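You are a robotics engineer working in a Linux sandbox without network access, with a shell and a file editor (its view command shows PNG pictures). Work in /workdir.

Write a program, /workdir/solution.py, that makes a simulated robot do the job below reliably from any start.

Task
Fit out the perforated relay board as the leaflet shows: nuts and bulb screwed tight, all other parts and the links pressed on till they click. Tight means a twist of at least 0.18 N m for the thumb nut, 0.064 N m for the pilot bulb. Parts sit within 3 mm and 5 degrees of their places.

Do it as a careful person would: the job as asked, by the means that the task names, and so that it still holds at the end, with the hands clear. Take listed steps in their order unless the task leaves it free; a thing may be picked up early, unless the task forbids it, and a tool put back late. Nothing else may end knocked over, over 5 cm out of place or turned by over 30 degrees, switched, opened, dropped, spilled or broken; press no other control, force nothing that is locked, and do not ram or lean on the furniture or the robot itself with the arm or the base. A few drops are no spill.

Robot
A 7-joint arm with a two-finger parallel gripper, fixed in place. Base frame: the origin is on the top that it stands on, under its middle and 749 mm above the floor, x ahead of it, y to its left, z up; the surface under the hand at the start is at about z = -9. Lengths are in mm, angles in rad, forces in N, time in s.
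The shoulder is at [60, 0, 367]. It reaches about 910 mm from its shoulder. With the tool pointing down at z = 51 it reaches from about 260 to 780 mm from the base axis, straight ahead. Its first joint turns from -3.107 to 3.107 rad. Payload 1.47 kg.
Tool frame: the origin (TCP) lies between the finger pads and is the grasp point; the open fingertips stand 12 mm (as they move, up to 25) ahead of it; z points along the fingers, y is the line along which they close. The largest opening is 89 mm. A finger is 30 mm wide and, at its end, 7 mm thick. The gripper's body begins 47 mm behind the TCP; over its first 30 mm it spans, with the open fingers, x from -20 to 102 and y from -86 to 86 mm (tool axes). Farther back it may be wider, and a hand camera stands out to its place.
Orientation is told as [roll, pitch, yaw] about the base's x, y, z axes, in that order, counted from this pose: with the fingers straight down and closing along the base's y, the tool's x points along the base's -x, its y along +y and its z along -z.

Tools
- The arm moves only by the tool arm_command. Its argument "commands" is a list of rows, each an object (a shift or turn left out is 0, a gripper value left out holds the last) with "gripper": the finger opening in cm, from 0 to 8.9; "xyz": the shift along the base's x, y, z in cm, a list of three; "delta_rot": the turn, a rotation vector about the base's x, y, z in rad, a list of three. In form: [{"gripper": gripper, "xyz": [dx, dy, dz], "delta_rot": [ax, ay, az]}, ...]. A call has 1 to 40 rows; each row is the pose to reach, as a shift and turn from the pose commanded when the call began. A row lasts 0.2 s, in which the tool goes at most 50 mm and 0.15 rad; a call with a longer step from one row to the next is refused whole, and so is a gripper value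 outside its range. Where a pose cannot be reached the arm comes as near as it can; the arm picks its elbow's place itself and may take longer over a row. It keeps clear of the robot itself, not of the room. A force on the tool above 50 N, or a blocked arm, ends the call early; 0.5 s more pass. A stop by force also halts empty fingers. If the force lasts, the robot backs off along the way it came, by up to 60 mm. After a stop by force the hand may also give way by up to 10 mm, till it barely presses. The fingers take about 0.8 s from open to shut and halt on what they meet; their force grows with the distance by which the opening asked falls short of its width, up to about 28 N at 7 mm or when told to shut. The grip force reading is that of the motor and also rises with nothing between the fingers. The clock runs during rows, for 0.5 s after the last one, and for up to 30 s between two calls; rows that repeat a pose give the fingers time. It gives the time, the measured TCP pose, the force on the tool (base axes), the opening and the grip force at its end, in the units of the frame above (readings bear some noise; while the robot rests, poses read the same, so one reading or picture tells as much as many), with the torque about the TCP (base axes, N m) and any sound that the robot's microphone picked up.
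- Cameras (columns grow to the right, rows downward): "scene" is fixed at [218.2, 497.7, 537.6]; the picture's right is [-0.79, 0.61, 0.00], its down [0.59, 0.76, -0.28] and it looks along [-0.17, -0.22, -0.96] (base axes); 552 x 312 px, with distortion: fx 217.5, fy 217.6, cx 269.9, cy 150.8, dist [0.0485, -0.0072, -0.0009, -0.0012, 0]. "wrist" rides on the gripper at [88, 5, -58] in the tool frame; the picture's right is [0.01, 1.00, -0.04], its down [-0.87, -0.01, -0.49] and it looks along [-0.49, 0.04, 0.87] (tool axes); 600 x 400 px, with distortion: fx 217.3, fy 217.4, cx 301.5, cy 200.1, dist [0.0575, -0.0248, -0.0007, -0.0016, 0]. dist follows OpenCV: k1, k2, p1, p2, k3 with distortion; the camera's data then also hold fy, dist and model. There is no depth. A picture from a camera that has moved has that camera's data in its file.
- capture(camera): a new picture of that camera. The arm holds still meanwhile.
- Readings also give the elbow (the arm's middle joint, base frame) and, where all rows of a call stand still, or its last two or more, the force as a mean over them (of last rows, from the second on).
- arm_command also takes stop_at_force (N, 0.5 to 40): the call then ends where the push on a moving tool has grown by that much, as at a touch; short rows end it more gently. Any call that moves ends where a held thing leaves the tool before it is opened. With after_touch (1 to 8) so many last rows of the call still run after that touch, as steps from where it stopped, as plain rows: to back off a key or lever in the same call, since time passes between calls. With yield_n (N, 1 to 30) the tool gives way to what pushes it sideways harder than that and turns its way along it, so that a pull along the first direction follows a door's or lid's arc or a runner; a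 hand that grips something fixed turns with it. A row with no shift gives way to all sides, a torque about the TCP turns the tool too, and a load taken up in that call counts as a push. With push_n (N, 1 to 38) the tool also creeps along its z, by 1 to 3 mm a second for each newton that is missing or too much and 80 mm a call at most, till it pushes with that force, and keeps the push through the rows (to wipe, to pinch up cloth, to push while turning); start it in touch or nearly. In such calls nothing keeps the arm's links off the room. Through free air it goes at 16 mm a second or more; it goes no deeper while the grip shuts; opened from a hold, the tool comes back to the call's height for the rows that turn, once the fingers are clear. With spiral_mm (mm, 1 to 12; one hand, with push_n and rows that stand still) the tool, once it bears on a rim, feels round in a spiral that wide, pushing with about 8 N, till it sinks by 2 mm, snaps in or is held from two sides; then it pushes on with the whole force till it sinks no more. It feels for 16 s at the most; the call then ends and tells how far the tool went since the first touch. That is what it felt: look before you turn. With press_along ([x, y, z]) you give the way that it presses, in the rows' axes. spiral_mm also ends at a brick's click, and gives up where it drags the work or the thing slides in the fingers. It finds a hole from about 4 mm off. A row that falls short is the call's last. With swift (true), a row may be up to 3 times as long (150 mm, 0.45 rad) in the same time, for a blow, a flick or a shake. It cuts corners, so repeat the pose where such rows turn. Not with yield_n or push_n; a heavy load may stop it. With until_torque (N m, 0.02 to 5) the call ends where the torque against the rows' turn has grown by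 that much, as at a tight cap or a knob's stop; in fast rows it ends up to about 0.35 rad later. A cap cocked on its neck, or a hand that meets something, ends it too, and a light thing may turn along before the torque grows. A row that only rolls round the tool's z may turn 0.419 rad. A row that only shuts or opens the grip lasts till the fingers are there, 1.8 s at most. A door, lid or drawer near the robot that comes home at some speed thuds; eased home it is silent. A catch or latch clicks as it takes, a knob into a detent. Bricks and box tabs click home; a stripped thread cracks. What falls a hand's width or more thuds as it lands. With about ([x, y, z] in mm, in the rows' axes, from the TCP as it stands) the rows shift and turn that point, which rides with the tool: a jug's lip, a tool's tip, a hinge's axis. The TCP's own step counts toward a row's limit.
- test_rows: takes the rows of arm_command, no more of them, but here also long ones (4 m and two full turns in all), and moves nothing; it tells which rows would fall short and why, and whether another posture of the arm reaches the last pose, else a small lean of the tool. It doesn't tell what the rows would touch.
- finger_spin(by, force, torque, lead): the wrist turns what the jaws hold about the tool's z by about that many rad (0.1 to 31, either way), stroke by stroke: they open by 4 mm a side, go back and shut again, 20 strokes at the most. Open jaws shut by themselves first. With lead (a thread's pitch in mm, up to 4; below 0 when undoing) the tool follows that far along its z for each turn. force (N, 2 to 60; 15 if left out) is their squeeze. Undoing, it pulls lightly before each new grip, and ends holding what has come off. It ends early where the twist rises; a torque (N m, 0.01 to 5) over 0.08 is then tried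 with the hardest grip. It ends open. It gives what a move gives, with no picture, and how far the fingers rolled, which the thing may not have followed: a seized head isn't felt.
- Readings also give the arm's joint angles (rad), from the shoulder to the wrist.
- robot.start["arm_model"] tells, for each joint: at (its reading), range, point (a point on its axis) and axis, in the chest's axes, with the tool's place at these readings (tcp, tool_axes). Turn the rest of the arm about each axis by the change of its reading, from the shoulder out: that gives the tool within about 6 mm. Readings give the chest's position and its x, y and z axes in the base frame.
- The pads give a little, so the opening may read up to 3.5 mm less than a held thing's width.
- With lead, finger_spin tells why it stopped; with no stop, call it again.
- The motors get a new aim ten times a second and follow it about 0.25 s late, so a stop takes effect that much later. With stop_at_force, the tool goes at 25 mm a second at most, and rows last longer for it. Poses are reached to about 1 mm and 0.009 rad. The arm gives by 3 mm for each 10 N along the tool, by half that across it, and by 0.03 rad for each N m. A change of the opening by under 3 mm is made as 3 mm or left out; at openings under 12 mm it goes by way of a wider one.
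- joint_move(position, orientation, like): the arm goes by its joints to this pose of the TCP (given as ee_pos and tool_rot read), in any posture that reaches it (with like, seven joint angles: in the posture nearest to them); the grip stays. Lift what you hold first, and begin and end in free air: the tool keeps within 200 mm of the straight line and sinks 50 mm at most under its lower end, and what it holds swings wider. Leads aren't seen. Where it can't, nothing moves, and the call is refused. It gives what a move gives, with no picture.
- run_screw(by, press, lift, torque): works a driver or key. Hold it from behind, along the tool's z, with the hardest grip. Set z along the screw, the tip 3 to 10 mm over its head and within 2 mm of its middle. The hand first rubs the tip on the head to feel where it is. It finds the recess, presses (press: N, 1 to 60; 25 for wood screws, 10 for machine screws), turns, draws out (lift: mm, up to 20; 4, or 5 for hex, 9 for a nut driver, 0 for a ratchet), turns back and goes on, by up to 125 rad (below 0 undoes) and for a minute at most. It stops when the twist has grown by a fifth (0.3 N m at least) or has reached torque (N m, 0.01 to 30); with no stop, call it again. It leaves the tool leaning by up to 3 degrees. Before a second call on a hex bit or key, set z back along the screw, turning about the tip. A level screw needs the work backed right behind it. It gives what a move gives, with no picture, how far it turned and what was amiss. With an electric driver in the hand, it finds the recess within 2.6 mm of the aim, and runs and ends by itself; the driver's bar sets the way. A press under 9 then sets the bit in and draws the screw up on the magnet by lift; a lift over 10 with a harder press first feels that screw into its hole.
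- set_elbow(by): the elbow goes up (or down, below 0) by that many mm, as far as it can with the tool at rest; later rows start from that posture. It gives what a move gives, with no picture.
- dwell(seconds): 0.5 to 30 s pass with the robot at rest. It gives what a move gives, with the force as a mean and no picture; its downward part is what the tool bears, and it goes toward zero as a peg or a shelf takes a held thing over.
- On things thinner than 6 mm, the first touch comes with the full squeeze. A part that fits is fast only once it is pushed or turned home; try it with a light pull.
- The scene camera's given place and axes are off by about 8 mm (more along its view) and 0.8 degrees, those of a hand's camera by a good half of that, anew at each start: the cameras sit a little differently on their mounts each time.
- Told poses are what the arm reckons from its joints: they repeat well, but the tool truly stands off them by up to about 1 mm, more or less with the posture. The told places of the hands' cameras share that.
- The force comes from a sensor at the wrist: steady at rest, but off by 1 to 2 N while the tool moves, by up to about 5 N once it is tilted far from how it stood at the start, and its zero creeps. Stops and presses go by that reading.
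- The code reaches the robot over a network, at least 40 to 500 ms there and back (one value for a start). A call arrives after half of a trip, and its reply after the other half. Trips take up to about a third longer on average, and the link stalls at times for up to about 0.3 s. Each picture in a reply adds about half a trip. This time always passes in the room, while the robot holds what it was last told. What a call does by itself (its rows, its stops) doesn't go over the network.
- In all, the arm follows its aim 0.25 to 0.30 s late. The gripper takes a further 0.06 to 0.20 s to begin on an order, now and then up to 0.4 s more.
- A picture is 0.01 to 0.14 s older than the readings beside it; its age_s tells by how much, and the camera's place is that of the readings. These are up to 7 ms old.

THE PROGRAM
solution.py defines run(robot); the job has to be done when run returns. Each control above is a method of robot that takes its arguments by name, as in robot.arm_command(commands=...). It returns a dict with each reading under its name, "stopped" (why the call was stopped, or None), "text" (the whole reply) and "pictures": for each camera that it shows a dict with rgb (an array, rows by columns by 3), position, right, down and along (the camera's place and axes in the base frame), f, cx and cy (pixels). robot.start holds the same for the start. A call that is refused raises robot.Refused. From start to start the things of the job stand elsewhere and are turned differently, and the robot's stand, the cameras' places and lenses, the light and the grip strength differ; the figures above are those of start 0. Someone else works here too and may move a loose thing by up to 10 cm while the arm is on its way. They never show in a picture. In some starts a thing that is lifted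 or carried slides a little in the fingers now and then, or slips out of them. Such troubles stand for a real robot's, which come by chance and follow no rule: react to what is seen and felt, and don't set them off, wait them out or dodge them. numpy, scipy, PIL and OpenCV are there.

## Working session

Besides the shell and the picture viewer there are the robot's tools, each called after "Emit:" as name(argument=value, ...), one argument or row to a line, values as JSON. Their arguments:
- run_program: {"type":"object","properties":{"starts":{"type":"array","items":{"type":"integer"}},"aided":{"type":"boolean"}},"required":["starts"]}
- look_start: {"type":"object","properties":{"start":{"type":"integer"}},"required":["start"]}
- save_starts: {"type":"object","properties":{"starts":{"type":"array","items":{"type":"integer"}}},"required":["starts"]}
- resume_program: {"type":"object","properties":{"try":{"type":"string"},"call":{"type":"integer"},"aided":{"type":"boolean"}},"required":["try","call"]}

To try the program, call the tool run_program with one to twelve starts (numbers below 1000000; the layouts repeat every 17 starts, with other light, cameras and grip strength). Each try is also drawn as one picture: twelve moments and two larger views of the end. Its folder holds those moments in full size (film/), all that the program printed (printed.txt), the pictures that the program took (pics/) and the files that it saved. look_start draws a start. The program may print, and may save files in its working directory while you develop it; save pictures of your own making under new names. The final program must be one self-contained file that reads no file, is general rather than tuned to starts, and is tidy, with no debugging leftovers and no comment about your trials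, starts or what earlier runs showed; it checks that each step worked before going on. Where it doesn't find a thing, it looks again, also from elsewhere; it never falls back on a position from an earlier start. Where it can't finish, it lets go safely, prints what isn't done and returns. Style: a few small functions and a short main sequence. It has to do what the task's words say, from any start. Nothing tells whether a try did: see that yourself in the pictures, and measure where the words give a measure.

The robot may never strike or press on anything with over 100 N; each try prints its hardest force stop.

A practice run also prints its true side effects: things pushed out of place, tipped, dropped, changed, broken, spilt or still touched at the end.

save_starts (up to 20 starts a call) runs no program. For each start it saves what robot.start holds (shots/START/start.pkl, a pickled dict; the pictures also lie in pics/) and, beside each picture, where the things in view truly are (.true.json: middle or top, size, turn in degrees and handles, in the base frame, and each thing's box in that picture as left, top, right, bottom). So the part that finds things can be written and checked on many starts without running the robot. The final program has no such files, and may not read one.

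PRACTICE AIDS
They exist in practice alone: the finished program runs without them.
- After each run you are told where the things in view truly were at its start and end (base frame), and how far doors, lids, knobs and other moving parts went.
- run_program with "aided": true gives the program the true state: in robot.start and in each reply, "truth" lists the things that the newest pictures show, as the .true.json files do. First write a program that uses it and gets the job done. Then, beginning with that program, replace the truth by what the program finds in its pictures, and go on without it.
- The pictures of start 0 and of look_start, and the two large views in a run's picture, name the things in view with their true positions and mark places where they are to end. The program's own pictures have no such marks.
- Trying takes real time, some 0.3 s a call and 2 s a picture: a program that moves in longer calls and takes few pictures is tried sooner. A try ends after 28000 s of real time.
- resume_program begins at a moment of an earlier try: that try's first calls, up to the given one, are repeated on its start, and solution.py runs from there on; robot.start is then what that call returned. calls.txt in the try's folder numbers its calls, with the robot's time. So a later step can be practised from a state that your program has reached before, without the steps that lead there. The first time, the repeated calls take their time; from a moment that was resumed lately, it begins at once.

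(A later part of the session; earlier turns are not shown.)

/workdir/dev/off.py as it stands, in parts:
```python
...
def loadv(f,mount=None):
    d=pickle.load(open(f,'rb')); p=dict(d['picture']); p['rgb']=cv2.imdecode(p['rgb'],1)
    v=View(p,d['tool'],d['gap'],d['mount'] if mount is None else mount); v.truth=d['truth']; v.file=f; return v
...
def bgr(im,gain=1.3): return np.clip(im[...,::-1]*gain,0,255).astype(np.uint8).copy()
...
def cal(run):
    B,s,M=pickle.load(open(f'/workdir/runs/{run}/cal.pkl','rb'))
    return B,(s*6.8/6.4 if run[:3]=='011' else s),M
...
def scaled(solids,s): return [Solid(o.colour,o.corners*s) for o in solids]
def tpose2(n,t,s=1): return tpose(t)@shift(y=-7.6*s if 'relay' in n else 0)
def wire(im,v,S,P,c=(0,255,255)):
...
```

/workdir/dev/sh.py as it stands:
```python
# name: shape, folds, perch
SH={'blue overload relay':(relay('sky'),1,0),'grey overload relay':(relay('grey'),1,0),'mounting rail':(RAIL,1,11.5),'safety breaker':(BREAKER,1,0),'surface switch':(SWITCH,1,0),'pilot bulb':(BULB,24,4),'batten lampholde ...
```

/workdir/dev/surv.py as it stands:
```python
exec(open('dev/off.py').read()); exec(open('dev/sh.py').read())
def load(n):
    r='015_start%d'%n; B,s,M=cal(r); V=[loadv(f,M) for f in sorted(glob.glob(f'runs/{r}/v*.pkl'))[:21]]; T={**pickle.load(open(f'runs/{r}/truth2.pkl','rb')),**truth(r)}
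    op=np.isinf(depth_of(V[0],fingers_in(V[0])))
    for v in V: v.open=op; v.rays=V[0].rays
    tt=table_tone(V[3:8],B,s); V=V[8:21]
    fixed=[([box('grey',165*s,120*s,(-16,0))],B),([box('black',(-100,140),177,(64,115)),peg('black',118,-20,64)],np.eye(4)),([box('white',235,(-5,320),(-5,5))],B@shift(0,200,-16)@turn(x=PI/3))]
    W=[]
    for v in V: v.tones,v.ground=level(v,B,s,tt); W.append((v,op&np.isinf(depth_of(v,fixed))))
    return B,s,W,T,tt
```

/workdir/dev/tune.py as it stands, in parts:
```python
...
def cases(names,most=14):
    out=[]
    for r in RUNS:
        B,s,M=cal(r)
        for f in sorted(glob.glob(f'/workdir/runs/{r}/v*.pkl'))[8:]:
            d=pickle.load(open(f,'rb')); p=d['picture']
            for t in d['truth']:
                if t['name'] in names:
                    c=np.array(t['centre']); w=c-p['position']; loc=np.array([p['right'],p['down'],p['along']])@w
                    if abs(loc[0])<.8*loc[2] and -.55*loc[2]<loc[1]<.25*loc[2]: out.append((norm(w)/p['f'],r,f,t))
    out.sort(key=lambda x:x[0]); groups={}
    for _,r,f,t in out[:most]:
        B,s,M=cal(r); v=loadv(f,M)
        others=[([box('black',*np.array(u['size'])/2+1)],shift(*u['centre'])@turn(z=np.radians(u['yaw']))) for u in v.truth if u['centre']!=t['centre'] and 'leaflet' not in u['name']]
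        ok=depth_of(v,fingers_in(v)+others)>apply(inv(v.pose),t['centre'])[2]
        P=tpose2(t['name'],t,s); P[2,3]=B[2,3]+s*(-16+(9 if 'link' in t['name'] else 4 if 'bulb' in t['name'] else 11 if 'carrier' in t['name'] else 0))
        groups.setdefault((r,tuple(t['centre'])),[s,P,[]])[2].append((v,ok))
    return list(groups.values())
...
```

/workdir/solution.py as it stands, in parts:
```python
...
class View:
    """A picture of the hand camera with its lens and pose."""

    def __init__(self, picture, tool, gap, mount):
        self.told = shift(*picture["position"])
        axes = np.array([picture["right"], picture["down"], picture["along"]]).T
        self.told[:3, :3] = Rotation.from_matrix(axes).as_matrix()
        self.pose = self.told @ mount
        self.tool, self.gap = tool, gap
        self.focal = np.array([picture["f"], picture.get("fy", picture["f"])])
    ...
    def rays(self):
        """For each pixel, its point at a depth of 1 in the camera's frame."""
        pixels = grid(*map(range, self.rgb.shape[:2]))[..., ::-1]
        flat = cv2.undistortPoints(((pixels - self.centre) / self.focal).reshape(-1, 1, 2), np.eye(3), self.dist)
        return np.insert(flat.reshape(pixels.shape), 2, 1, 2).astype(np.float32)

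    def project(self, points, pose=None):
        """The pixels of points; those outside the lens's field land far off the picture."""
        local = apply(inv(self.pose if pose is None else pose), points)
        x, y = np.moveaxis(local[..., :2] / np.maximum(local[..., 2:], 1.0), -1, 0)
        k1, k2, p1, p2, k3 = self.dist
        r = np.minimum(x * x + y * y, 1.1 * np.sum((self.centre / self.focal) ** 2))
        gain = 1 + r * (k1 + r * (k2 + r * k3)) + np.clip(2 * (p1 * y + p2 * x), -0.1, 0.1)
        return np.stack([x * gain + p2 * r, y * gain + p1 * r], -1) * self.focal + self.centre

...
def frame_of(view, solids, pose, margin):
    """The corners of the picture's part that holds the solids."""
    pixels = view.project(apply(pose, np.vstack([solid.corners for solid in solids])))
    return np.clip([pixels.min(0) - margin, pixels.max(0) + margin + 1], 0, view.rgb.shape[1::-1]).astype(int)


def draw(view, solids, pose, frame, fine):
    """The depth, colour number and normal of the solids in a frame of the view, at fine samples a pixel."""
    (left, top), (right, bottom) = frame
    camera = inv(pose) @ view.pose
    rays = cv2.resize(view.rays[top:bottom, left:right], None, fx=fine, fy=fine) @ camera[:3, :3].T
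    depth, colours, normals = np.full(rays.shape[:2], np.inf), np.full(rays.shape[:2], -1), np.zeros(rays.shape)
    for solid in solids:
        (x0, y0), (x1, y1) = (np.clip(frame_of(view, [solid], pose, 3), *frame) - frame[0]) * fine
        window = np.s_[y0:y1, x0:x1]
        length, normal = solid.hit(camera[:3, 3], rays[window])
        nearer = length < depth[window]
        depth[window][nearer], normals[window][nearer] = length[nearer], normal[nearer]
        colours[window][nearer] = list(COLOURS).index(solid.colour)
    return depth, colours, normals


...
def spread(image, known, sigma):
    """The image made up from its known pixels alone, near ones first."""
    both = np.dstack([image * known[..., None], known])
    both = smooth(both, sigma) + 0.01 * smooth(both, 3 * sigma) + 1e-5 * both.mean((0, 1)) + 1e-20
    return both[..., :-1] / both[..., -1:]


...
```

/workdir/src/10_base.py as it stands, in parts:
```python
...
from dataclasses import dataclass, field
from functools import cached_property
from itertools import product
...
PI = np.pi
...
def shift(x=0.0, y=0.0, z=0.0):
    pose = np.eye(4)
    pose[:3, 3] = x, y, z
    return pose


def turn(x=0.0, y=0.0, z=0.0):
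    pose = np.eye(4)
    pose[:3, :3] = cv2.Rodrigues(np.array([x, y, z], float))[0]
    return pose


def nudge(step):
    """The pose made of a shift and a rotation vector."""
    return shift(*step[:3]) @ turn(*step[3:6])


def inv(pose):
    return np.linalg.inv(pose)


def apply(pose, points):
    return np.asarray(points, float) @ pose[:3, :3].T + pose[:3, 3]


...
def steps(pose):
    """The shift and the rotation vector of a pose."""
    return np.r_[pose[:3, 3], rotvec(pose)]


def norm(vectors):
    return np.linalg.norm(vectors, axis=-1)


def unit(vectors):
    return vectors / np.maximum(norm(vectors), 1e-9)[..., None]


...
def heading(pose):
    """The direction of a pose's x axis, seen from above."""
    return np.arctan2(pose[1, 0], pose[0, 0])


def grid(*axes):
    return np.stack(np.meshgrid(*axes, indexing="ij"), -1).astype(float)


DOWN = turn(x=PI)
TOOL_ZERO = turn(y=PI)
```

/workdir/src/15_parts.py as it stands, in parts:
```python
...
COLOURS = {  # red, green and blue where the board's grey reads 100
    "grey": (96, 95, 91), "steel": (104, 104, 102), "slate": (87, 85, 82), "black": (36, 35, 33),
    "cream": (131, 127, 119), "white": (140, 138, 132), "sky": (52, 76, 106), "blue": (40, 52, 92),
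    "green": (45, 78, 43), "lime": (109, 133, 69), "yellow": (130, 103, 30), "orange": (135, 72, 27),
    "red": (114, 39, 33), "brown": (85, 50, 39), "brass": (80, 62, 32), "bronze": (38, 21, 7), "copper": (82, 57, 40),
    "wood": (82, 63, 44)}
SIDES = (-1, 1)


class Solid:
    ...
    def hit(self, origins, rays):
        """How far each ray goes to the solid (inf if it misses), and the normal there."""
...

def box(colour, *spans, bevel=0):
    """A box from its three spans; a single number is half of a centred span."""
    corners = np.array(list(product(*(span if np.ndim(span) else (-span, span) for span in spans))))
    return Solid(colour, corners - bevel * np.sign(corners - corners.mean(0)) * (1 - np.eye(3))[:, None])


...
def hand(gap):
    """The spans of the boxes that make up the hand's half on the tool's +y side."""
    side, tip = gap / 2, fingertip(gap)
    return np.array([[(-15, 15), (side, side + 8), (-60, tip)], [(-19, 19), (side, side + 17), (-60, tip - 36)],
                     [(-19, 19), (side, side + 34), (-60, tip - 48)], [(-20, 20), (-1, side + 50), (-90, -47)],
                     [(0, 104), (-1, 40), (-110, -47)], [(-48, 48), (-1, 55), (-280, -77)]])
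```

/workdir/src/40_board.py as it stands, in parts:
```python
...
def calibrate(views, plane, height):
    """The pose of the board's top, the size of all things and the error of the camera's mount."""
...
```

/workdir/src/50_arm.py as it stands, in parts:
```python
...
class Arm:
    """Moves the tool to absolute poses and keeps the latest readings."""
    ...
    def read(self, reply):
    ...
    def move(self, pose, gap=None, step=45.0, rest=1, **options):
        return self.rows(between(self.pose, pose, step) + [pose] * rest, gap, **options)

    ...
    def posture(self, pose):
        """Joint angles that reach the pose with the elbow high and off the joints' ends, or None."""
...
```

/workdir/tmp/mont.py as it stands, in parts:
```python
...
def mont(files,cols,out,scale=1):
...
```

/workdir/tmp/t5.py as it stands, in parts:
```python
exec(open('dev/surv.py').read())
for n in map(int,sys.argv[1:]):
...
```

View /workdir/tmp/a.png

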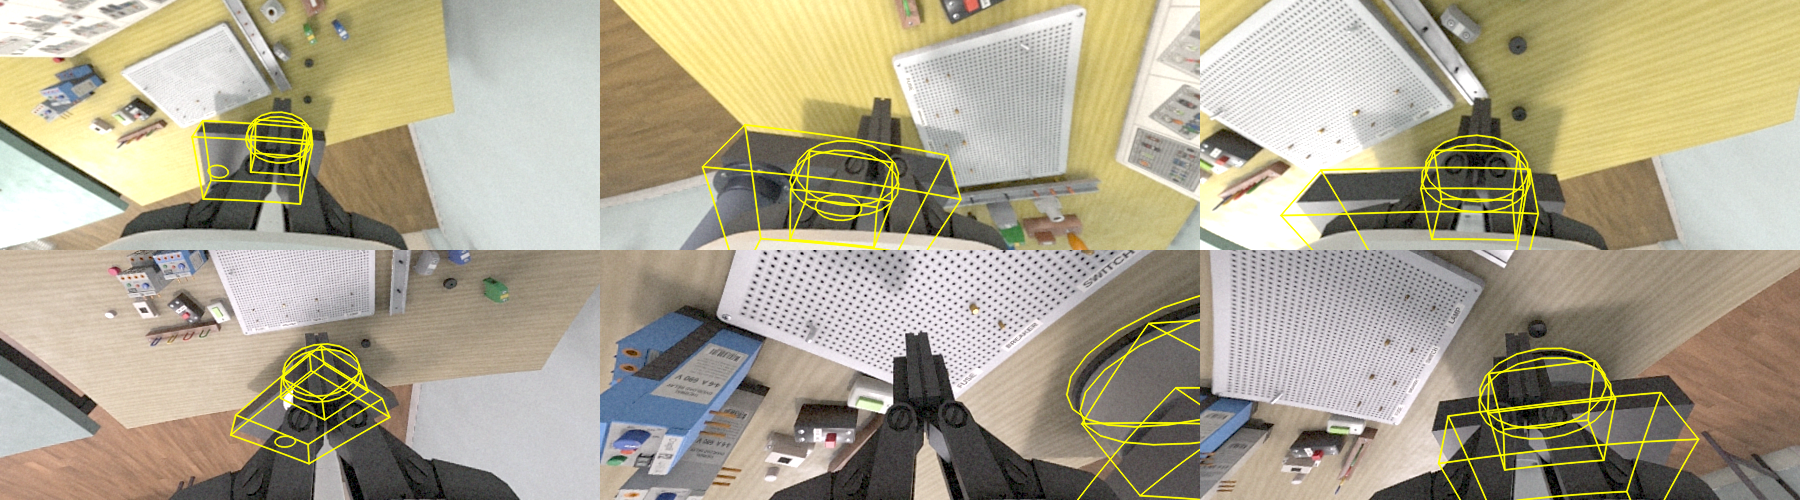

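```bash
cd /workdir
cat > src/20_view.py <<'E'


# ---------------------------------------------------------------- pictures

@lru_cache(8)
def pixel_rays(size, focal, centre, dist):
    """For each pixel, its point at a depth of 1 in the camera's frame."""
    pixels = grid(*map(range, size)).swapaxes(0, 1)
    flat = cv2.undistortPoints(((pixels - centre) / focal).reshape(-1, 1, 2), np.eye(3), dist)
    return np.insert(flat.reshape(pixels.shape), 2, 1, 2).astype(np.float32)


class View:
    """A picture of the hand camera with its lens and pose."""

    def __init__(self, picture, tool=None, gap=None, mount=np.eye(4)):
        self.told = shift(*picture["position"])
        axes = np.array([picture["right"], picture["down"], picture["along"]]).T
        self.told[:3, :3] = Rotation.from_matrix(axes).as_matrix()
        self.pose, self.tool, self.gap = self.told @ mount, tool, gap
        self.focal = np.array([picture["f"], picture.get("fy", picture["f"])])
        self.centre = np.array([picture["cx"], picture["cy"]])
        self.dist = np.array(picture.get("dist", np.zeros(5)), float)
        self.rgb = np.asarray(picture["rgb"], np.float32)
        self.size = self.rgb.shape[1::-1]
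        self.rays = pixel_rays(self.size, *map(tuple, (self.focal, self.centre, self.dist)))
        self.hues = self.least_misfit = None

    @cached_property
    def fingers(self):
        """The depth of the fingers, drawn a little large, at each pixel."""
        half = [box("black", *spans) for spans in hand(self.gap)[:4] + [(-1, 1.5), (-0.7, 2), (0, 1.5)]]
        return depth_of(self, [(half, self.tool @ np.diag([1, side, 1, 1])) for side in SIDES])

    def project(self, points):
        """The pixels of points; those outside the lens's field land far off the picture."""
        local = (points - self.pose[:3, 3]) @ self.pose[:3, :3]
        x, y = np.moveaxis(local[..., :2] / np.maximum(local[..., 2:], 1.0), -1, 0)
        k1, k2, p1, p2, k3 = self.dist
        r = np.minimum(x * x + y * y, 1.1 * np.sum((self.centre / self.focal) ** 2))
        gain = 1 + r * (k1 + r * (k2 + r * k3)) + np.clip(2 * (p1 * y + p2 * x), -0.1, 0.1)
        return np.stack([x * gain + p2 * r, y * gain + p1 * r], -1) * self.focal + self.centre

    def sample(self, image, points, fine=1, beyond=np.nan):
        """What an image of this view holds at a grid of points, made that many times finer."""
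        pixels = cv2.resize(np.float32(np.clip(self.project(points), -9999, 9999)), None, fx=fine, fy=fine)
        return cv2.remap(image, pixels, None, cv2.INTER_LINEAR, borderValue=(beyond,) * 4)


def smooth(image, sigma):
    return cv2.GaussianBlur(np.asarray(image, np.float32), (0, 0), sigma).reshape(image.shape)


def spread(image, known, sigma):
    """The image made up from its known pixels alone, near ones first."""
    both = np.dstack([image * known[..., None], known])
    both = smooth(both, sigma) + 0.01 * smooth(both, 3 * sigma) + 1e-5 * both.mean((0, 1)) + 1e-20
    return both[..., :-1] / both[..., -1:]


def frame_of(view, solids, pose, margin):
    """The corners of the picture's part that holds the solids."""
    pixels = view.project(apply(pose, corners_of(solids)))
    return np.clip([pixels.min(0) - margin, pixels.max(0) + margin + 1], 0, view.size).astype(int)


def window(frame):
    return np.s_[frame[0][1]:frame[1][1], frame[0][0]:frame[1][0]]


def draw(view, solids, pose, frame, fine=1):
    """The depth, colour number and normal of the solids in a frame of the view, at fine samples a pixel."""
    camera = inv(pose) @ view.pose
    rays = cv2.resize(view.rays[window(frame)], None, fx=fine, fy=fine) @ camera[:3, :3].T
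    depth, colours, normals = np.full(rays.shape[:2], np.inf), np.full(rays.shape[:2], -1), np.zeros(rays.shape)
    for solid in solids:
        patch = window((np.clip(frame_of(view, [solid], pose, 3), *frame) - frame[0]) * fine)
        length, normal = solid.hit(camera[:3, 3], rays[patch])
        nearer = length < depth[patch]
        depth[patch][nearer], normals[patch][nearer] = length[nearer], normal[nearer]
        colours[patch][nearer] = list(COLOURS).index(solid.colour)
    return depth, colours, normals


def depth_of(view, things):
    """The depth at each pixel of the nearest of these pairs of solids and pose."""
    depth = np.full(view.size[::-1], np.inf, np.float32)
    for solids, pose in things:
        frame = frame_of(view, solids, pose, 3)
        if np.ptp(frame, axis=0).all():
            depth[window(frame)] = np.minimum(depth[window(frame)], draw(view, solids, pose, frame)[0])
    return depth
E
cat > src/30_fit.py <<'E'


# ---------------------------------------------------------------- matching shapes to pictures

def paint(view, front, solids, pose, blur):
    """The solids painted into a frame of the view, in the shades that fit the picture best.

    Front is the depth of all other things. Gives None where too little shows.
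    """
    frame = frame_of(view, solids, pose, 6 + 3 * blur)
    patch, size = window(frame), frame[1] - frame[0]
    if size.min() < 8:
        return None
    fine = int(np.clip(250 / np.sqrt(size.prod()), 1, 4))
    depth, colours, normals = draw(view, solids, pose, frame, fine)
    layers = [np.isfinite(depth), np.nan_to_num(depth, posinf=0)]
    for colour in np.unique(colours)[1:]:
        layers += [colours == colour, 0.5 * normals * (colours == colour)[..., None]]
    layers = np.dstack(layers).astype(np.float32).reshape(size[1], fine, size[0], fine, -1).mean((1, 3))
    inside = layers[..., 0] > 0
    depth = spread(layers[..., 1:2] / (layers[..., :1] + 1e-9), inside, 3)
    clear = front[patch] > depth[..., 0] - 1
    away = ndimage.distance_transform_edt(~inside)
    used = (away < 2 + 2 * blur) & (smooth(clear, blur) > 0.9)
    if (inside & used).sum() < 8:
        return None
    ground = spread(view.rgb[patch], (away > 1.5 + blur) & clear, 2 + blur)
    layers = smooth(layers, np.hypot(blur, 0.7))
    model, real = ground * (1 - layers[..., :1]), smooth(view.rgb[patch], blur)
    basis = layers[used][:, 2:].astype(float)
    shades = np.linalg.solve(basis.T @ basis + 0.01 * np.eye(basis.shape[1]), basis.T)
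    model += layers[..., 2:] @ (shades @ (real - model)[used])
    edges = [np.stack(np.gradient(image, axis=(1, 0)), -1)[used] for image in (model, real)]
    points = apply(inv(pose) @ view.pose, (view.rays[patch] * depth)[used])
    return points, (real - model)[used], edges, ground[used], basis, shades


def compare(view, front, solids, pose, blur):
    """Normal equations for the nudge that makes the solids match the picture; the edges explained, and all edges."""
    painting = paint(view, front, solids, pose, blur)
    if painting is None:
        return np.zeros((7, 7)), np.zeros(2)
    points, errors, (drawn, seen), ground, basis, shades = painting
    pixels = [view.project(apply(pose @ nudge(step), points)) for step in 1e-3 * np.eye(7, 6)]
    terms = np.dstack([drawn @ (1e3 * (np.dstack(pixels[:6]) - pixels[6][..., None])), errors])
    terms -= np.tensordot(basis, np.tensordot(shades, terms, 1), 1)
    shadow = unit(ground)[..., None]
    terms -= 0.6 * shadow * (shadow * terms).sum(1, keepdims=True)
    error = norm(terms[..., 6])
    terms = (terms / np.hypot(error, 2 * np.median(error) + 1)[:, None, None]).reshape(-1, 7)
    explained = 1 - np.sum((seen - drawn) ** 2) / np.sum(seen ** 2 + 1e-9)
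    return terms.T @ terms / (2 + 6 * blur ** 2), np.array([explained, 1]) * len(points) ** 0.5


def match(sights, solids, pose, doubt, blurs=(3, 2, 2, 1.5, 1, 1, .7, .7, 1)):
    """How well the solids explain the sights, and their refined pose; doubt limits its six ways to move."""
    total, stiffness = np.zeros(6), 1 / np.square(doubt)
    for blur in blurs:
        sums, edges = map(sum, zip(*(compare(*sight, solids, pose @ nudge(total), blur) for sight in sights)))
        total -= np.linalg.solve(sums[:6, :6] + np.diag(stiffness), sums[:6, 6] + stiffness * total)
    return edges[0] / (edges[1] + 1e-9), pose @ nudge(total)
E
cat > src/35_light.py <<'E'


# ---------------------------------------------------------------- telling colours apart

TONE = np.float32([(1 / 3, 1 / 3, 1 / 3), (.707, 0, -.707), (-.408, .816, -.408)])


def hues_of(rgb):
    """Log brightness and two colour contrasts."""
    light = np.float32(rgb).mean(-1, keepdims=True) + 6
    return np.concatenate([np.log(light), np.float32(rgb) @ TONE[1:].T / light], -1)


def commonest(logs):
    """The densest cluster among the logs of colours."""
    logs = logs[::1 + len(logs) // 600]
    alike = norm((logs - logs[:, None]) @ TONE.T / [0.4, 0.04, 0.03]) < 1
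    return np.median(logs[alike[alike.sum(1).argmax()]], 0)


def ground_in(view, board, size):
    """Which pixels look at the board's top, and which at the table around it."""
    camera = inv(board) @ view.pose
    rays = view.rays @ camera[:3, :3].T
    x, y, _ = np.moveaxis(camera[:3, 3] - rays * camera[2, 3] / np.minimum(rays[..., 2:], -0.01), -1, 0)
    edge = np.where(np.isinf(view.fingers), np.maximum(abs(x) - BOARD[0] * size, abs(y) - BOARD[1] * size), 1)
    return edge < 0, (edge > 15) & (abs(x) < 600) & (y > -260) & (y < np.where(abs(x) < 250, 190, 260))


def table_tint(views, board, size):
    """The log of the table's colour against the board's."""
    differences = []
    for view in views:
        logs = np.log(smooth(view.rgb, 2) + 6)
        on_board, on_table = ground_in(view, board, size)
        near = ndimage.distance_transform_edt(~on_board) < view.focal[0] / 2
        differences.append(commonest(logs[on_table & near]) - commonest(logs[on_board]))
    return np.median(differences, 0)


def misfit(seen, hue, looseness=1):
    """Minus the log of how likely a surface of that hue is to look as seen."""
    way, strength = unit(hue[..., 1:] + np.float32([0.001, 0])), looseness * norm(hue[..., 1:])
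    light, u, v = np.moveaxis(seen - hue, -1, 0)
    along, across = np.hypot(0.06, 0.3 * strength), np.hypot(0.035, 0.14 * strength)
    squares = (light / 0.3) ** 2 + ((u * way[..., 0] + v * way[..., 1]) / along) ** 2
    return (squares + ((v * way[..., 0] - u * way[..., 1]) / across) ** 2 + np.log(along * across / 0.002)) / 2


def read_hues(view, board, size, tint):
    """Gives the view its hues, with the light taken out by what the table and the board show of it."""
    on_board, on_table = ground_in(view, board, size)
    ground = np.float32(np.where(on_board[..., None], 0, tint) + np.log(106))
    light = (np.log(smooth(view.rgb, 2) + 6) - ground)[2::4, 2::4]
    known = (on_board | on_table)[2::4, 2::4]
    known &= norm((light - commonest(light[known])) @ TONE.T / [0.8, 0.08, 0.05]) < 1
    light = cv2.resize(spread(light, known, view.focal[0] / 30), view.size)
    view.hues = hues_of((smooth(view.rgb, 0.6) + 6) / np.exp(light) - 6)
    misfits = [misfit(view.hues, hues_of(rgb)) - 0.7 * (name == "wood") for name, rgb in COLOURS.items()]
    misfits.append(misfit(view.hues, hues_of(np.exp(ground - 0.1) - 6), 0.4) - 1)
    view.least_misfit = np.minimum(np.min(misfits, 0), 5)


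def likeness(view, colour):
    """For each pixel, how well this colour explains it against the best of all colours and the ground."""
    return np.exp(view.least_misfit - misfit(view.hues, hues_of(COLOURS[colour])))
E
cat > src/37_find.py <<'E'


# ---------------------------------------------------------------- finding parts by their colours

CELL = 2.0


def marks_of(solids, rest):
    """What a shape shows from above: for each colour its weight and points, and last the points just beside it."""
    half, sky = int(norm(apply(rest, corners_of(solids))[:, :2]).max()) + 8, 1e5
    view = View({"position": (0, 0, sky), "right": (1, 0, 0), "down": (0, -1, 0), "along": (0, 0, -1),
                 "f": sky, "cx": half, "cy": half, "rgb": np.zeros((2 * half, 2 * half))})
    depth, colours, _ = draw(view, solids, rest, np.array([(0, 0), view.size]))
    away, nearest = ndimage.distance_transform_edt(colours < 0, return_indices=True)
    points = apply(view.pose, view.rays * depth[tuple(nearest)][..., None])
    areas = np.bincount(colours[colours >= 0])
    patches = [(colour, colours == colour) for colour in np.argsort(-areas) if areas[colour] > 30]
    marks = []
    for colour, patch in patches + [(patches[0][0], abs(away - 4.5) < 1)]:
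        inset = ndimage.distance_transform_edt(patch)
        spots = np.random.default_rng(0).permutation(points[inset >= min(2, inset.max() / 2)])[:40]
        marks.append((list(COLOURS)[colour], areas[colour] ** 0.25, spots))
    return marks


def evidence(sights, colour, layers):
    """How much of a colour the sights show at each of these grids of points, trusting steep rays most."""
    sums = 0
    for view, front in sights:
        weight = np.maximum(-unit(view.rays) @ np.float32(view.pose[2, :3]), 0) ** 4 * (smooth(np.isinf(front), 1) > 0.95)
        image = np.dstack([likeness(view, colour) * weight, weight])
        sums += np.array([view.sample(image, points, 4, 0) for points in layers])
    return sums[..., 0] / np.maximum(sums[..., 1], 0.3 * min(len(sights), 4))


def search(sights, solids, rest, yaws, ground, reach):
    """The score and pose of the best place for a shape that rests on the ground, within reach of its origin."""
    colours, weights, spots = zip(*marks_of(solids, rest))
    radius = norm(spots[-1][:, :2]).max()
    counts = np.ceil((np.array(reach) + radius) / (4 * CELL)) + 2
    nodes = grid(*(np.arange(-count, count + 1) * 4 * CELL for count in counts), [0])[:, :, 0]
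    cells = cv2.resize(nodes, None, fx=4, fy=4).reshape(-1, 3)
    heights, levels = zip(*(np.unique((points[:, 2] / 3).round() * 3, return_inverse=True) for points in spots))
    stacks = [evidence(sights, colour, [apply(ground @ shift(z=z), nodes) for z in zs]) for colour, zs in zip(colours, heights)]
    stacks[-1] = 1 - stacks[-1]
    promise = smooth(stacks[0][np.bincount(levels[0]).argmax()], min(radius, 30) / CELL / 2).ravel() + 1e-6
    promise *= (abs(cells[:, :2]) <= reach).all(1)
    places = np.flatnonzero(promise > 0.3 * promise.max())
    found = []
    for yaw in np.arange(0, yaws, min(2.5 / radius, 0.15)):
        scores = 0
        for weight, points, level, stack in zip(weights, spots, levels, stacks):
            offsets = np.c_[level, (apply(turn(z=yaw), points)[:, :2] / CELL).round()] @ stack.strides // stack.itemsize
            scores += weight / sum(weights) * np.log(stack.take(offsets.astype(int)[:, None] + places).mean(0) + 0.03)
        found.append((np.exp(scores.max()), ground @ shift(*cells[places[scores.argmax()]]) @ turn(z=yaw) @ rest))
    return best_of(found)
E
python3 - <<'E'
s=open('src/10_base.py').read()
s=s.replace("import cached_property","import cached_property, lru_cache")
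s=s.replace('''DOWN = turn(x=PI)
TOOL_ZERO = turn(y=PI)

''','''def best_of(pairs):
    """The pair with the highest score."""
    return max(pairs, key=lambda pair: pair[0])


DOWN = turn(x=PI)
TOOL_ZERO = turn(y=PI)
''')
open('src/10_base.py','w').write(s)
s=open('src/15_parts.py').read()
s=s.replace('''def box(colour''','''def corners_of(solids):
    return np.vstack([solid.corners for solid in solids])


def box(colour''').replace("SIDES = (-1, 1)","SIDES = (-1, 1)\nBOARD = (165, 120, 16)  # half its length, half its width, its height")
open('src/15_parts.py','w').write(s)
s=open('dev/surv.py').read()
s=s[:s.index("    op=np")]+'''    tt=table_tint(V[3:8],B,s); V=V[8:21]
    for v in V: read_hues(v,B,s,tt)
    return B,s,V,T,tt
'''
open('dev/surv.py','w').write(s)
E
cat > tmp/t9.py <<'E'
# in-hand fits on run 014
exec(open('dev/surv.py').read())
import re
B,s,M=cal('012_start12')
V=[loadv(f,np.eye(4)) for f in sorted(glob.glob('runs/012_start12/v*.pkl'))[3:8]]
B,s,M=calibrate(V,B,B[2,3]-1.1); pickle.dump((B,s,M),open('runs/014_start12/cal.pkl','wb'))
secs=re.split(r'# ===== ',open('runs/014_start12/log.txt').read())[1:]
ims=[]
for sec in secs:
    n=sec.split('\n')[0].strip(); ids=re.findall(r'^(\d+) capture',sec,re.M); V=[loadv('runs/014_start12/v%04d.pkl'%int(i),M) for i in ids[:5]]
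    S=scaled(SH[n][0],s); out=[]
    t=[t for t in V[2].truth if t['name']==n]
    if not t: print(n,'no truth'); continue
    P=tpose2(n,t[0],s)
    if SH[n][1]==24: P=shift(*P[:3,3])@turn(z=heading(V[2].tool)+PI/2)
    H=inv(V[2].tool)@P; ax=abs(H[1,:3])
    doubt=np.r_[np.where(ax>.7,.4,[3,3,5]),np.where(ax>.7,.08,.02)]
    if SH[n][1]==24: doubt[5]=1e-4
    for v in V[2:5]:
        t0=time.time(); q,F=best_of([match([(v,v.fingers)],S,v.tool@shift(z=dz)@H,doubt) for dz in (0,5)])
        t=[t for t in v.truth if t['name']==n]
        e=(inv(v.tool)@F)[:3,3]-H[:3,3]; tr=(inv(v.tool)@tpose2(n,t[0],s))[:3,3]-H[:3,3] if t else np.full(3,np.nan)
        out.append('q%.2f fit(%.1f %.1f|%.0f) true(%.1f %.1f|%s)'%(q,e[0],e[2],np.degrees(np.arccos(F[2,2])),tr[0],tr[2],t[0]['tilt'] if t else ''))
    im=bgr(v.rgb,1.5); wire(im,v,S,F); ims.append(im[130:370,180:420])
    print(n[:5]+n[-5:],*out)
mont(ims,6,'tmp/a.png',1.25)
E
python3 tmp/t9.py
```

```text
grey relay q0.23 fit(-0.1 -0.3|0) true(0.0 0.0|0) q0.38 fit(-0.6 2.4|0) true(-0.4 0.1|0) q0.44 fit(0.5 0.3|1) true(-0.0 0.4|0)
blue relay q0.36 fit(-0.0 -0.5|0) true(0.0 0.0|0) q0.49 fit(-0.2 2.8|0) true(0.4 -0.4|0) q0.41 fit(0.5 0.0|1) true(0.0 0.2|0)
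blue block q0.59 fit(-1.0 0.5|1) true(0.0 0.0|0) q0.67 fit(-1.1 0.9|2) true(-0.5 0.1|0) q0.58 fit(-0.5 -0.5|1) true(-1.0 0.1|0)
greenblock q0.62 fit(-1.0 0.9|2) true(0.0 0.0|0) q0.70 fit(-0.9 0.9|2) true(0.3 -0.2|0) q0.46 fit(-1.0 6.5|1) true(-0.8 6.6|0)
red dcover q0.80 fit(-0.5 0.8|1) true(0.0 0.0|0) q0.83 fit(-2.0 1.9|1) true(0.3 0.6|0) q0.76 fit(-1.0 1.1|1) true(-0.3 0.7|0)
whitecover q0.66 fit(-0.6 0.9|1) true(0.0 0.0|0) q0.68 fit(-1.7 1.6|1) true(-0.1 0.5|0) q0.48 fit(-1.8 1.6|1) true(-0.8 0.1|0)
blue  link q0.41 fit(0.7 0.9|1) true(0.0 0.0|1) q-0.05 fit(0.1 0.0|3) true(-0.2 0.2|1) q0.26 fit(0.4 0.9|1) true(0.3 0.3|1)
yello link q0.50 fit(0.3 7.4|1) true(0.0 0.0|1) q-0.33 fit(0.2 6.0|1) true(-0.3 0.8|1) q0.17 fit(1.1 3.9|5) true(-0.4 0.1|1)
red t link q0.71 fit(-1.1 2.1|2) true(0.0 0.0|0) q0.09 fit(0.5 3.9|1) true(0.4 0.5|0) q0.39 fit(-0.0 2.5|2) true(0.9 0.4|0)
green link q0.60 fit(0.5 -0.2|2) true(0.0 0.0|1) q0.85 fit(-2.1 1.8|3) true(-0.4 0.3|1) q0.22 fit(2.6 8.2|0) true(-0.6 0.3|1)
fuse  base q0.16 fit(1.6 -0.6|1) true(0.0 0.0|0) q0.05 fit(2.1 4.9|13) true(-0.0 0.4|0) q0.06 fit(2.0 6.2|4) true(0.4 0.6|0)
safeteaker q0.19 fit(-0.6 1.1|1) true(0.0 0.0|0) q0.31 fit(-0.3 0.7|1) true(-0.2 -0.0|0) q0.47 fit(-0.9 1.2|1) true(0.3 0.5|0)
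surfawitch q0.01 fit(4.8 1.5|2) true(0.0 0.0|0) q0.05 fit(1.0 -0.8|0) true(0.1 0.3|0) q0.26 fit(1.7 -1.6|1) true(0.8 -0.1|0)
batteolder q0.40 fit(1.1 1.7|5) true(0.0 0.0|0) q0.24 fit(1.4 1.5|5) true(0.3 0.1|1) q0.29 fit(2.8 1.4|7) true(0.4 0.2|0)
pilot bulb no truth
fuse rrier q0.73 fit(1.7 -0.5|2) true(0.0 0.0|0) q0.86 fit(-1.2 1.2|2) true(-0.5 0.1|0) q0.66 fit(-0.2 0.7|4) true(-0.9 0.9|0)
```

View /workdir/tmp/a.png

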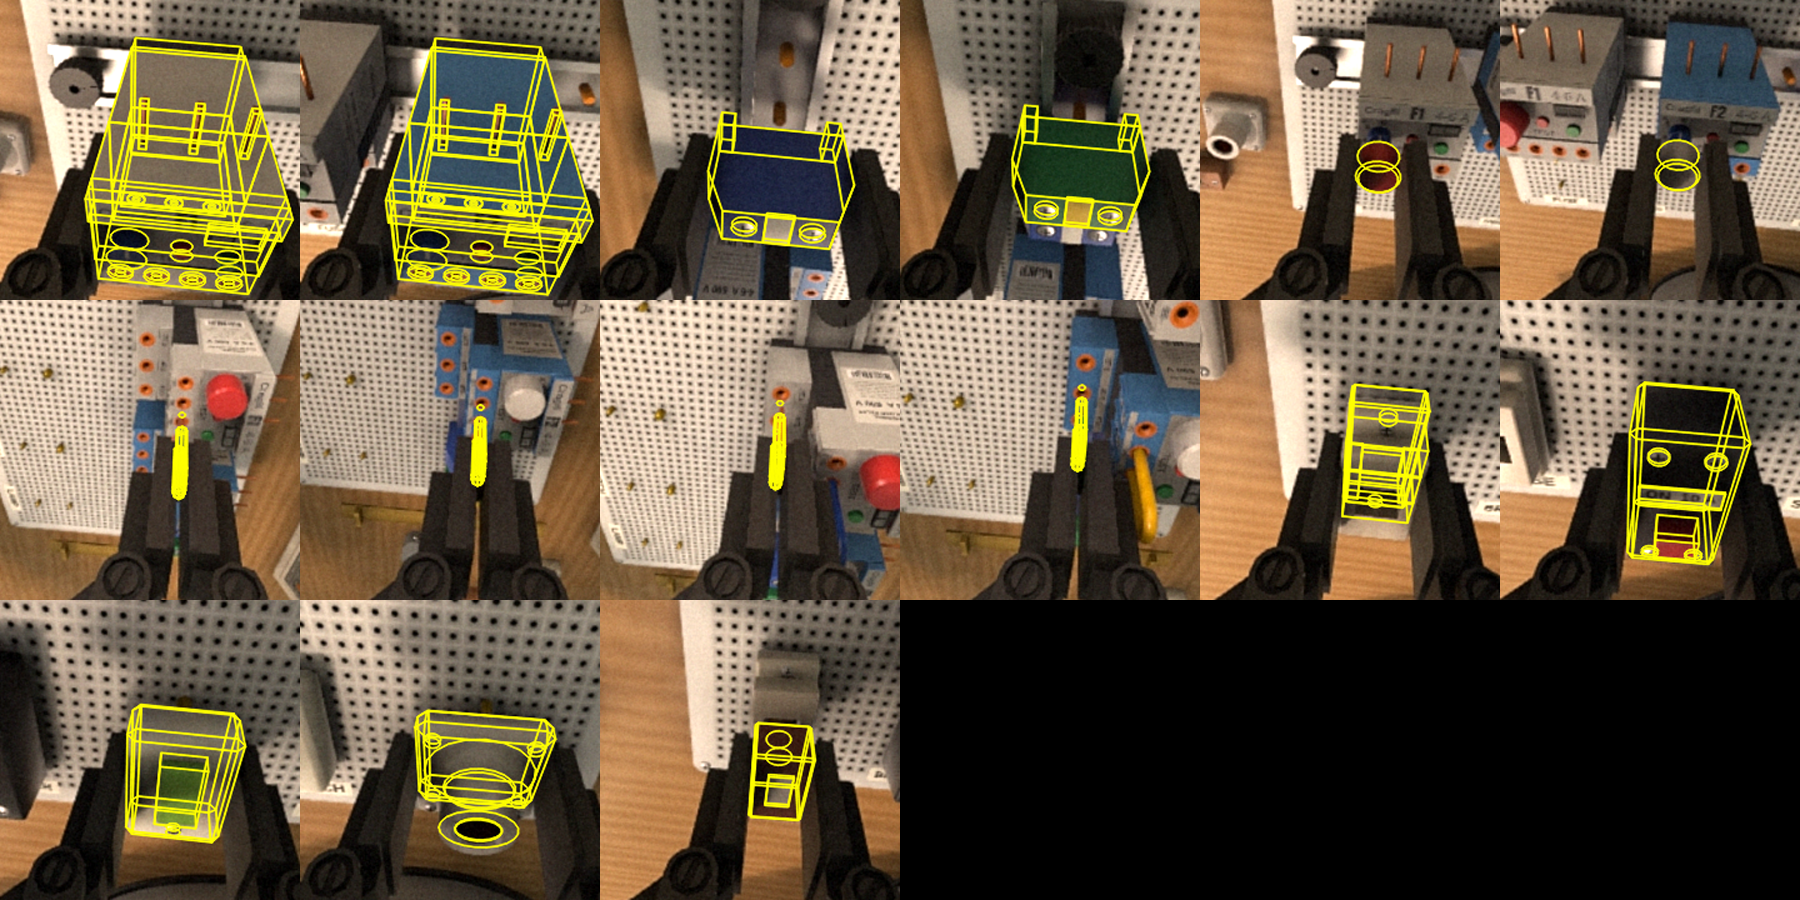

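```bash
cd /workdir && python3 - <<'E'
s=open('src/30_fit.py').read()
s=s.replace('''    for colour in np.unique(colours)[1:]:
        layers += [colours == colour, 0.5 * normals * (colours == colour)[..., None]]
''','''    lights = np.dstack([np.ones(depth.shape), 0.5 * normals, RAMP * grid(*(np.linspace(-1, 1, n) for n in depth.shape))])
    layers += [lights * (colours == colour)[..., None] for colour in np.unique(colours[colours >= 0])]
''').replace("ground = spread(view.rgb[patch],","photo = 128 * ((view.rgb[patch] + 6) / 128) ** GAMMA\n    ground = spread(photo,").replace("smooth(view.rgb[patch], blur)","smooth(photo, blur)")
open('src/30_fit.py','w').write(s)
E
cat > tmp/t10.py <<'E'
exec(open('dev/surv.py').read())
RAMP,GAMMA=map(float,sys.argv[1:3]); rng=np.random.default_rng(0); R={}; t0=time.time()
for n in (20,24,32,9):
    r='015_start%d'%n; B,s,M=cal(r); V=[loadv(f,M) for f in sorted(glob.glob(f'runs/{r}/v*.pkl'))[21:]]; T=pickle.load(open(f'runs/{r}/truth2.pkl','rb'))
    for v in V: v.fingers=V[0].fingers
    TH={k:(scaled(SH[k][0],s),tpose2(k,t,s)) for k,t in T.items() if k in SH}
    for k,(S,P) in TH.items():
        W=sorted(V,key=lambda v:norm((v.tool-P)[:2,3]))[:3]
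        if norm((W[2].tool-P)[:2,3])>60: continue
        folds,perch=SH[k][1:]; oth=[e for m,e in TH.items() if m!=k]
        if perch and 'rail' not in k: oth.append(([box('wood',20,11 if 'link' in k else 20,(-perch,20-perch))],P))
        W=[(v,np.minimum(v.fingers,depth_of(v,oth))) for v in W]
        Q=P@nudge(rng.normal(size=6)*[1.5,1.5,0,0,0,.06 if 'rail' not in k else .01]); Q[2,3]=B[2,3]-16+perch*s
        d=np.array([4,4,2,.05,.05,.15] if perch else [4,4,.3,.002,.002,.15]); d[5]*=(folds<9)+1e-3
        q,F=match(W,S,Q,d); e=steps(inv(P)@F); c=corners_of(S).mean(0)*[0,0,1]; e[:3]=apply(inv(P)@F,c)-c; e[3:]*=57.3; e[5]*=folds<9
        q2,_=match(W,S,P@shift(40,40),d,(2,1))
        R.setdefault(k.split()[-1] if 'nut' not in k else 'nut',[]).append((*e,q,q2))
print(sys.argv[1:],'%.0fs'%(time.time()-t0),np.sqrt(np.mean(np.vstack(list(R.values()))[:,:6]**2,0)))
if len(sys.argv)>3:
  for k,a in R.items(): a=np.array(a); print('%-10s'%k,len(a),'mean',a[:,:3].mean(0).round(1),'max',abs(a[:,:6]).max(0).round(1),'q %.2f %.2f'%(a[:,6].min(),a[:,7].max()))
E
export OMP_NUM_THREADS=1 OPENBLAS_NUM_THREADS=1; (python3 tmp/t10.py 0 1; python3 tmp/t10.py .5 1) > tmp/o1.txt 2>&1 & python3 tmp/t10.py .5 .5 v > tmp/o2.txt 2>&1; sed -i 's/^import re/import re; RAMP,GAMMA=.5,.5/' tmp/t9.py; python3 tmp/t9.py; wait; cat tmp/o1.txt tmp/o2.txt
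```

```text
grey relay q0.26 fit(0.4 -0.3|0) true(0.0 0.0|0) q0.38 fit(-0.7 2.7|0) true(-0.4 0.1|0) q0.34 fit(0.6 -0.0|1) true(-0.0 0.4|0)
blue relay q0.45 fit(0.4 -0.3|0) true(0.0 0.0|0) q0.49 fit(1.0 -0.3|1) true(0.4 -0.4|0) q0.43 fit(0.6 -0.0|1) true(0.0 0.2|0)
blue block q0.60 fit(-0.5 0.6|2) true(0.0 0.0|0) q0.66 fit(-1.1 0.8|1) true(-0.5 0.1|0) q0.62 fit(-0.6 -0.5|1) true(-1.0 0.1|0)
greenblock q0.65 fit(-1.0 1.2|2) true(0.0 0.0|0) q0.71 fit(-1.2 0.9|2) true(0.3 -0.2|0) q0.55 fit(-1.2 6.8|1) true(-0.8 6.6|0)
red dcover q0.71 fit(-0.9 1.2|1) true(0.0 0.0|0) q0.79 fit(-2.1 2.2|1) true(0.3 0.6|0) q0.75 fit(-1.9 1.9|3) true(-0.3 0.7|0)
whitecover q0.57 fit(-1.1 1.3|1) true(0.0 0.0|0) q0.62 fit(-2.2 2.1|1) true(-0.1 0.5|0) q0.55 fit(-1.6 1.4|2) true(-0.8 0.1|0)
blue  link q0.49 fit(1.2 0.2|2) true(0.0 0.0|1) q0.19 fit(0.4 0.1|1) true(-0.2 0.2|1) q0.54 fit(2.3 7.5|2) true(0.3 0.3|1)
yello link q0.72 fit(0.2 1.3|1) true(0.0 0.0|1) q0.45 fit(-0.3 1.0|0) true(-0.3 0.8|1) q0.41 fit(1.9 6.9|1) true(-0.4 0.1|1)
red t link q0.66 fit(0.7 0.0|2) true(0.0 0.0|0) q0.46 fit(2.1 6.3|1) true(0.4 0.5|0) q0.40 fit(0.4 1.8|0) true(0.9 0.4|0)
green link q0.62 fit(0.8 -0.8|2) true(0.0 0.0|1) q0.79 fit(0.0 0.1|0) true(-0.4 0.3|1) q0.33 fit(2.8 7.6|1) true(-0.6 0.3|1)
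fuse  base q0.33 fit(1.5 -0.7|1) true(0.0 0.0|0) q0.10 fit(1.5 6.7|7) true(-0.0 0.4|0) q0.18 fit(1.9 -0.6|1) true(0.4 0.6|0)
safeteaker q0.42 fit(-0.5 0.7|1) true(0.0 0.0|0) q0.42 fit(-0.7 0.9|1) true(-0.2 -0.0|0) q0.52 fit(-1.4 1.5|1) true(0.3 0.5|0)
surfawitch q0.21 fit(1.3 -1.3|1) true(0.0 0.0|0) q0.20 fit(1.4 -1.4|2) true(0.1 0.3|0) q0.25 fit(3.1 -2.9|3) true(0.8 -0.1|0)
batteolder q0.54 fit(1.9 1.0|4) true(0.0 0.0|0) q0.40 fit(0.7 1.8|5) true(0.3 0.1|1) q0.30 fit(2.8 0.3|4) true(0.4 0.2|0)
pilot bulb no truth
fuse rrier q0.65 fit(1.0 -0.1|3) true(0.0 0.0|0) q0.81 fit(-0.9 0.9|2) true(-0.5 0.1|0) q0.70 fit(-0.4 0.7|3) true(-0.9 0.9|0)
['0', '1'] 101s [0.47 0.49 1.15 0.64 0.5  0.59]
['.5', '1'] 100s [0.47 0.5  1.15 0.63 0.5  0.71]
['.5', '.5', 'v'] 105s [0.47 0.49 1.14 0.57 0.5  0.67]
rail       4 mean [-0.2 -0.4  2. ] max [0.6 0.9 7.7 1.8 3.3 0.4] q 0.64 -0.02
nut        5 mean [ 0.3 -0.2 -0.2] max [0.9 1.1 0.7 0.  0.  0. ] q 0.66 0.16
relay      7 mean [0.3 0.  0.2] max [0.8 0.5 0.5 0.1 0.1 0.6] q 0.45 -0.03
cover      7 mean [-0.3  0.1  0.1] max [1.  0.9 0.8 0.  0.  0. ] q 0.77 0.42
link       16 mean [-0.2 -0.4  0.9] max [1.2 1.2 2.3 2.3 0.9 2.8] q 0.66 0.65
block      11 mean [-0.  -0.   0.4] max [0.8 0.7 0.8 0.1 0.1 0.7] q 0.56 0.08
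breaker    4 mean [0.1 0.5 0.5] max [0.2 0.8 0.9 0.  0.1 0.6] q 0.69 0.06
base       4 mean [0.1 0.4 0.3] max [0.6 0.8 0.6 0.  0.  0.5] q 0.68 0.11
carrier    4 mean [ 0.3 -0.2  0.4] max [1.3 0.7 1.  0.9 0.6 0.6] q 0.79 0.18
lampholder 2 mean [0.5 0.2 0.2] max [0.8 0.5 0.6 0.1 0.1 0.5] q 0.79 0.14
bulb       2 mean [ 0.2 -0.3  0.7] max [0.2 0.4 0.7 1.3 0.8 0. ] q 0.42 0.16
switch     3 mean [0.1 0.2 0.8] max [0.7 0.8 0.9 0.1 0.  0.9] q 0.68 0.29
```

```bash
cd /workdir && cat tmp/recal.py | head -20; python3 - <<'E'
exec(open('dev/off.py').read())
class R: start=pickle.load(open('shots/0/start.pkl','rb'))
a=Arm(R)
for z in (20,60,100,150,200,250,350):
    t=time.time(); ok=[r for r in list(range(150,300,5))+list(range(600,800,10)) if a.posture(shift(60+r,0,z)@DOWN) is not None]; print(z,min(ok),max(ok),'%.3f'%((time.time()-t)/50))
E
```

```text
exec(open('dev/off.py').read())
ims=[]
for n in [17,18,20,24,26,27,28,30,31,32,33,9]:
    r='015_start%d'%n; B,s,M=cal(r); z=pickle.load(open(f'runs/{r}/touch.pkl','rb'))
    V=[loadv(f,M) for f in sorted(glob.glob(f'runs/{r}/v*.pkl'))[:21]]
    B,s,M=calibrate(V[3:8],B,np.mean(z)); pickle.dump((B,s,M),open(f'runs/{r}/cal.pkl','wb')); print(n,round(s*300,1),truth(r)['mounting rail']['size'][0],M[:3,3],end='; ')
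    if n==32:
        for v in V: v.pose=v.told@M
        v=V[20]
        for z in (B[2,3]-16,100):
            im=bgr(ortho(v,np.eye(4),np.arange(-50,250,.6),np.arange(-250,250,.6),z),1.8)
            for k in range(-50,250,50): cv2.line(im,(int((k+50)/.6),0),(int((k+50)/.6),900),(0,255,255),1)
            for k in range(-250,250,50): cv2.line(im,(0,int((k+250)/.6)),(900,int((k+250)/.6)),(0,255,255),1)
            ims.append(cv2.resize(im,None,fx=.6,fy=.6))
        ims.append(bgr(v.rgb,1.6))
mont(ims,3,'tmp/a.png')
20 150 710 0.004
60 150 720 0.004
100 185 720 0.006
150 180 720 0.005
200 155 720 0.004
250 150 710 0.004
350 150 680 0.005
```

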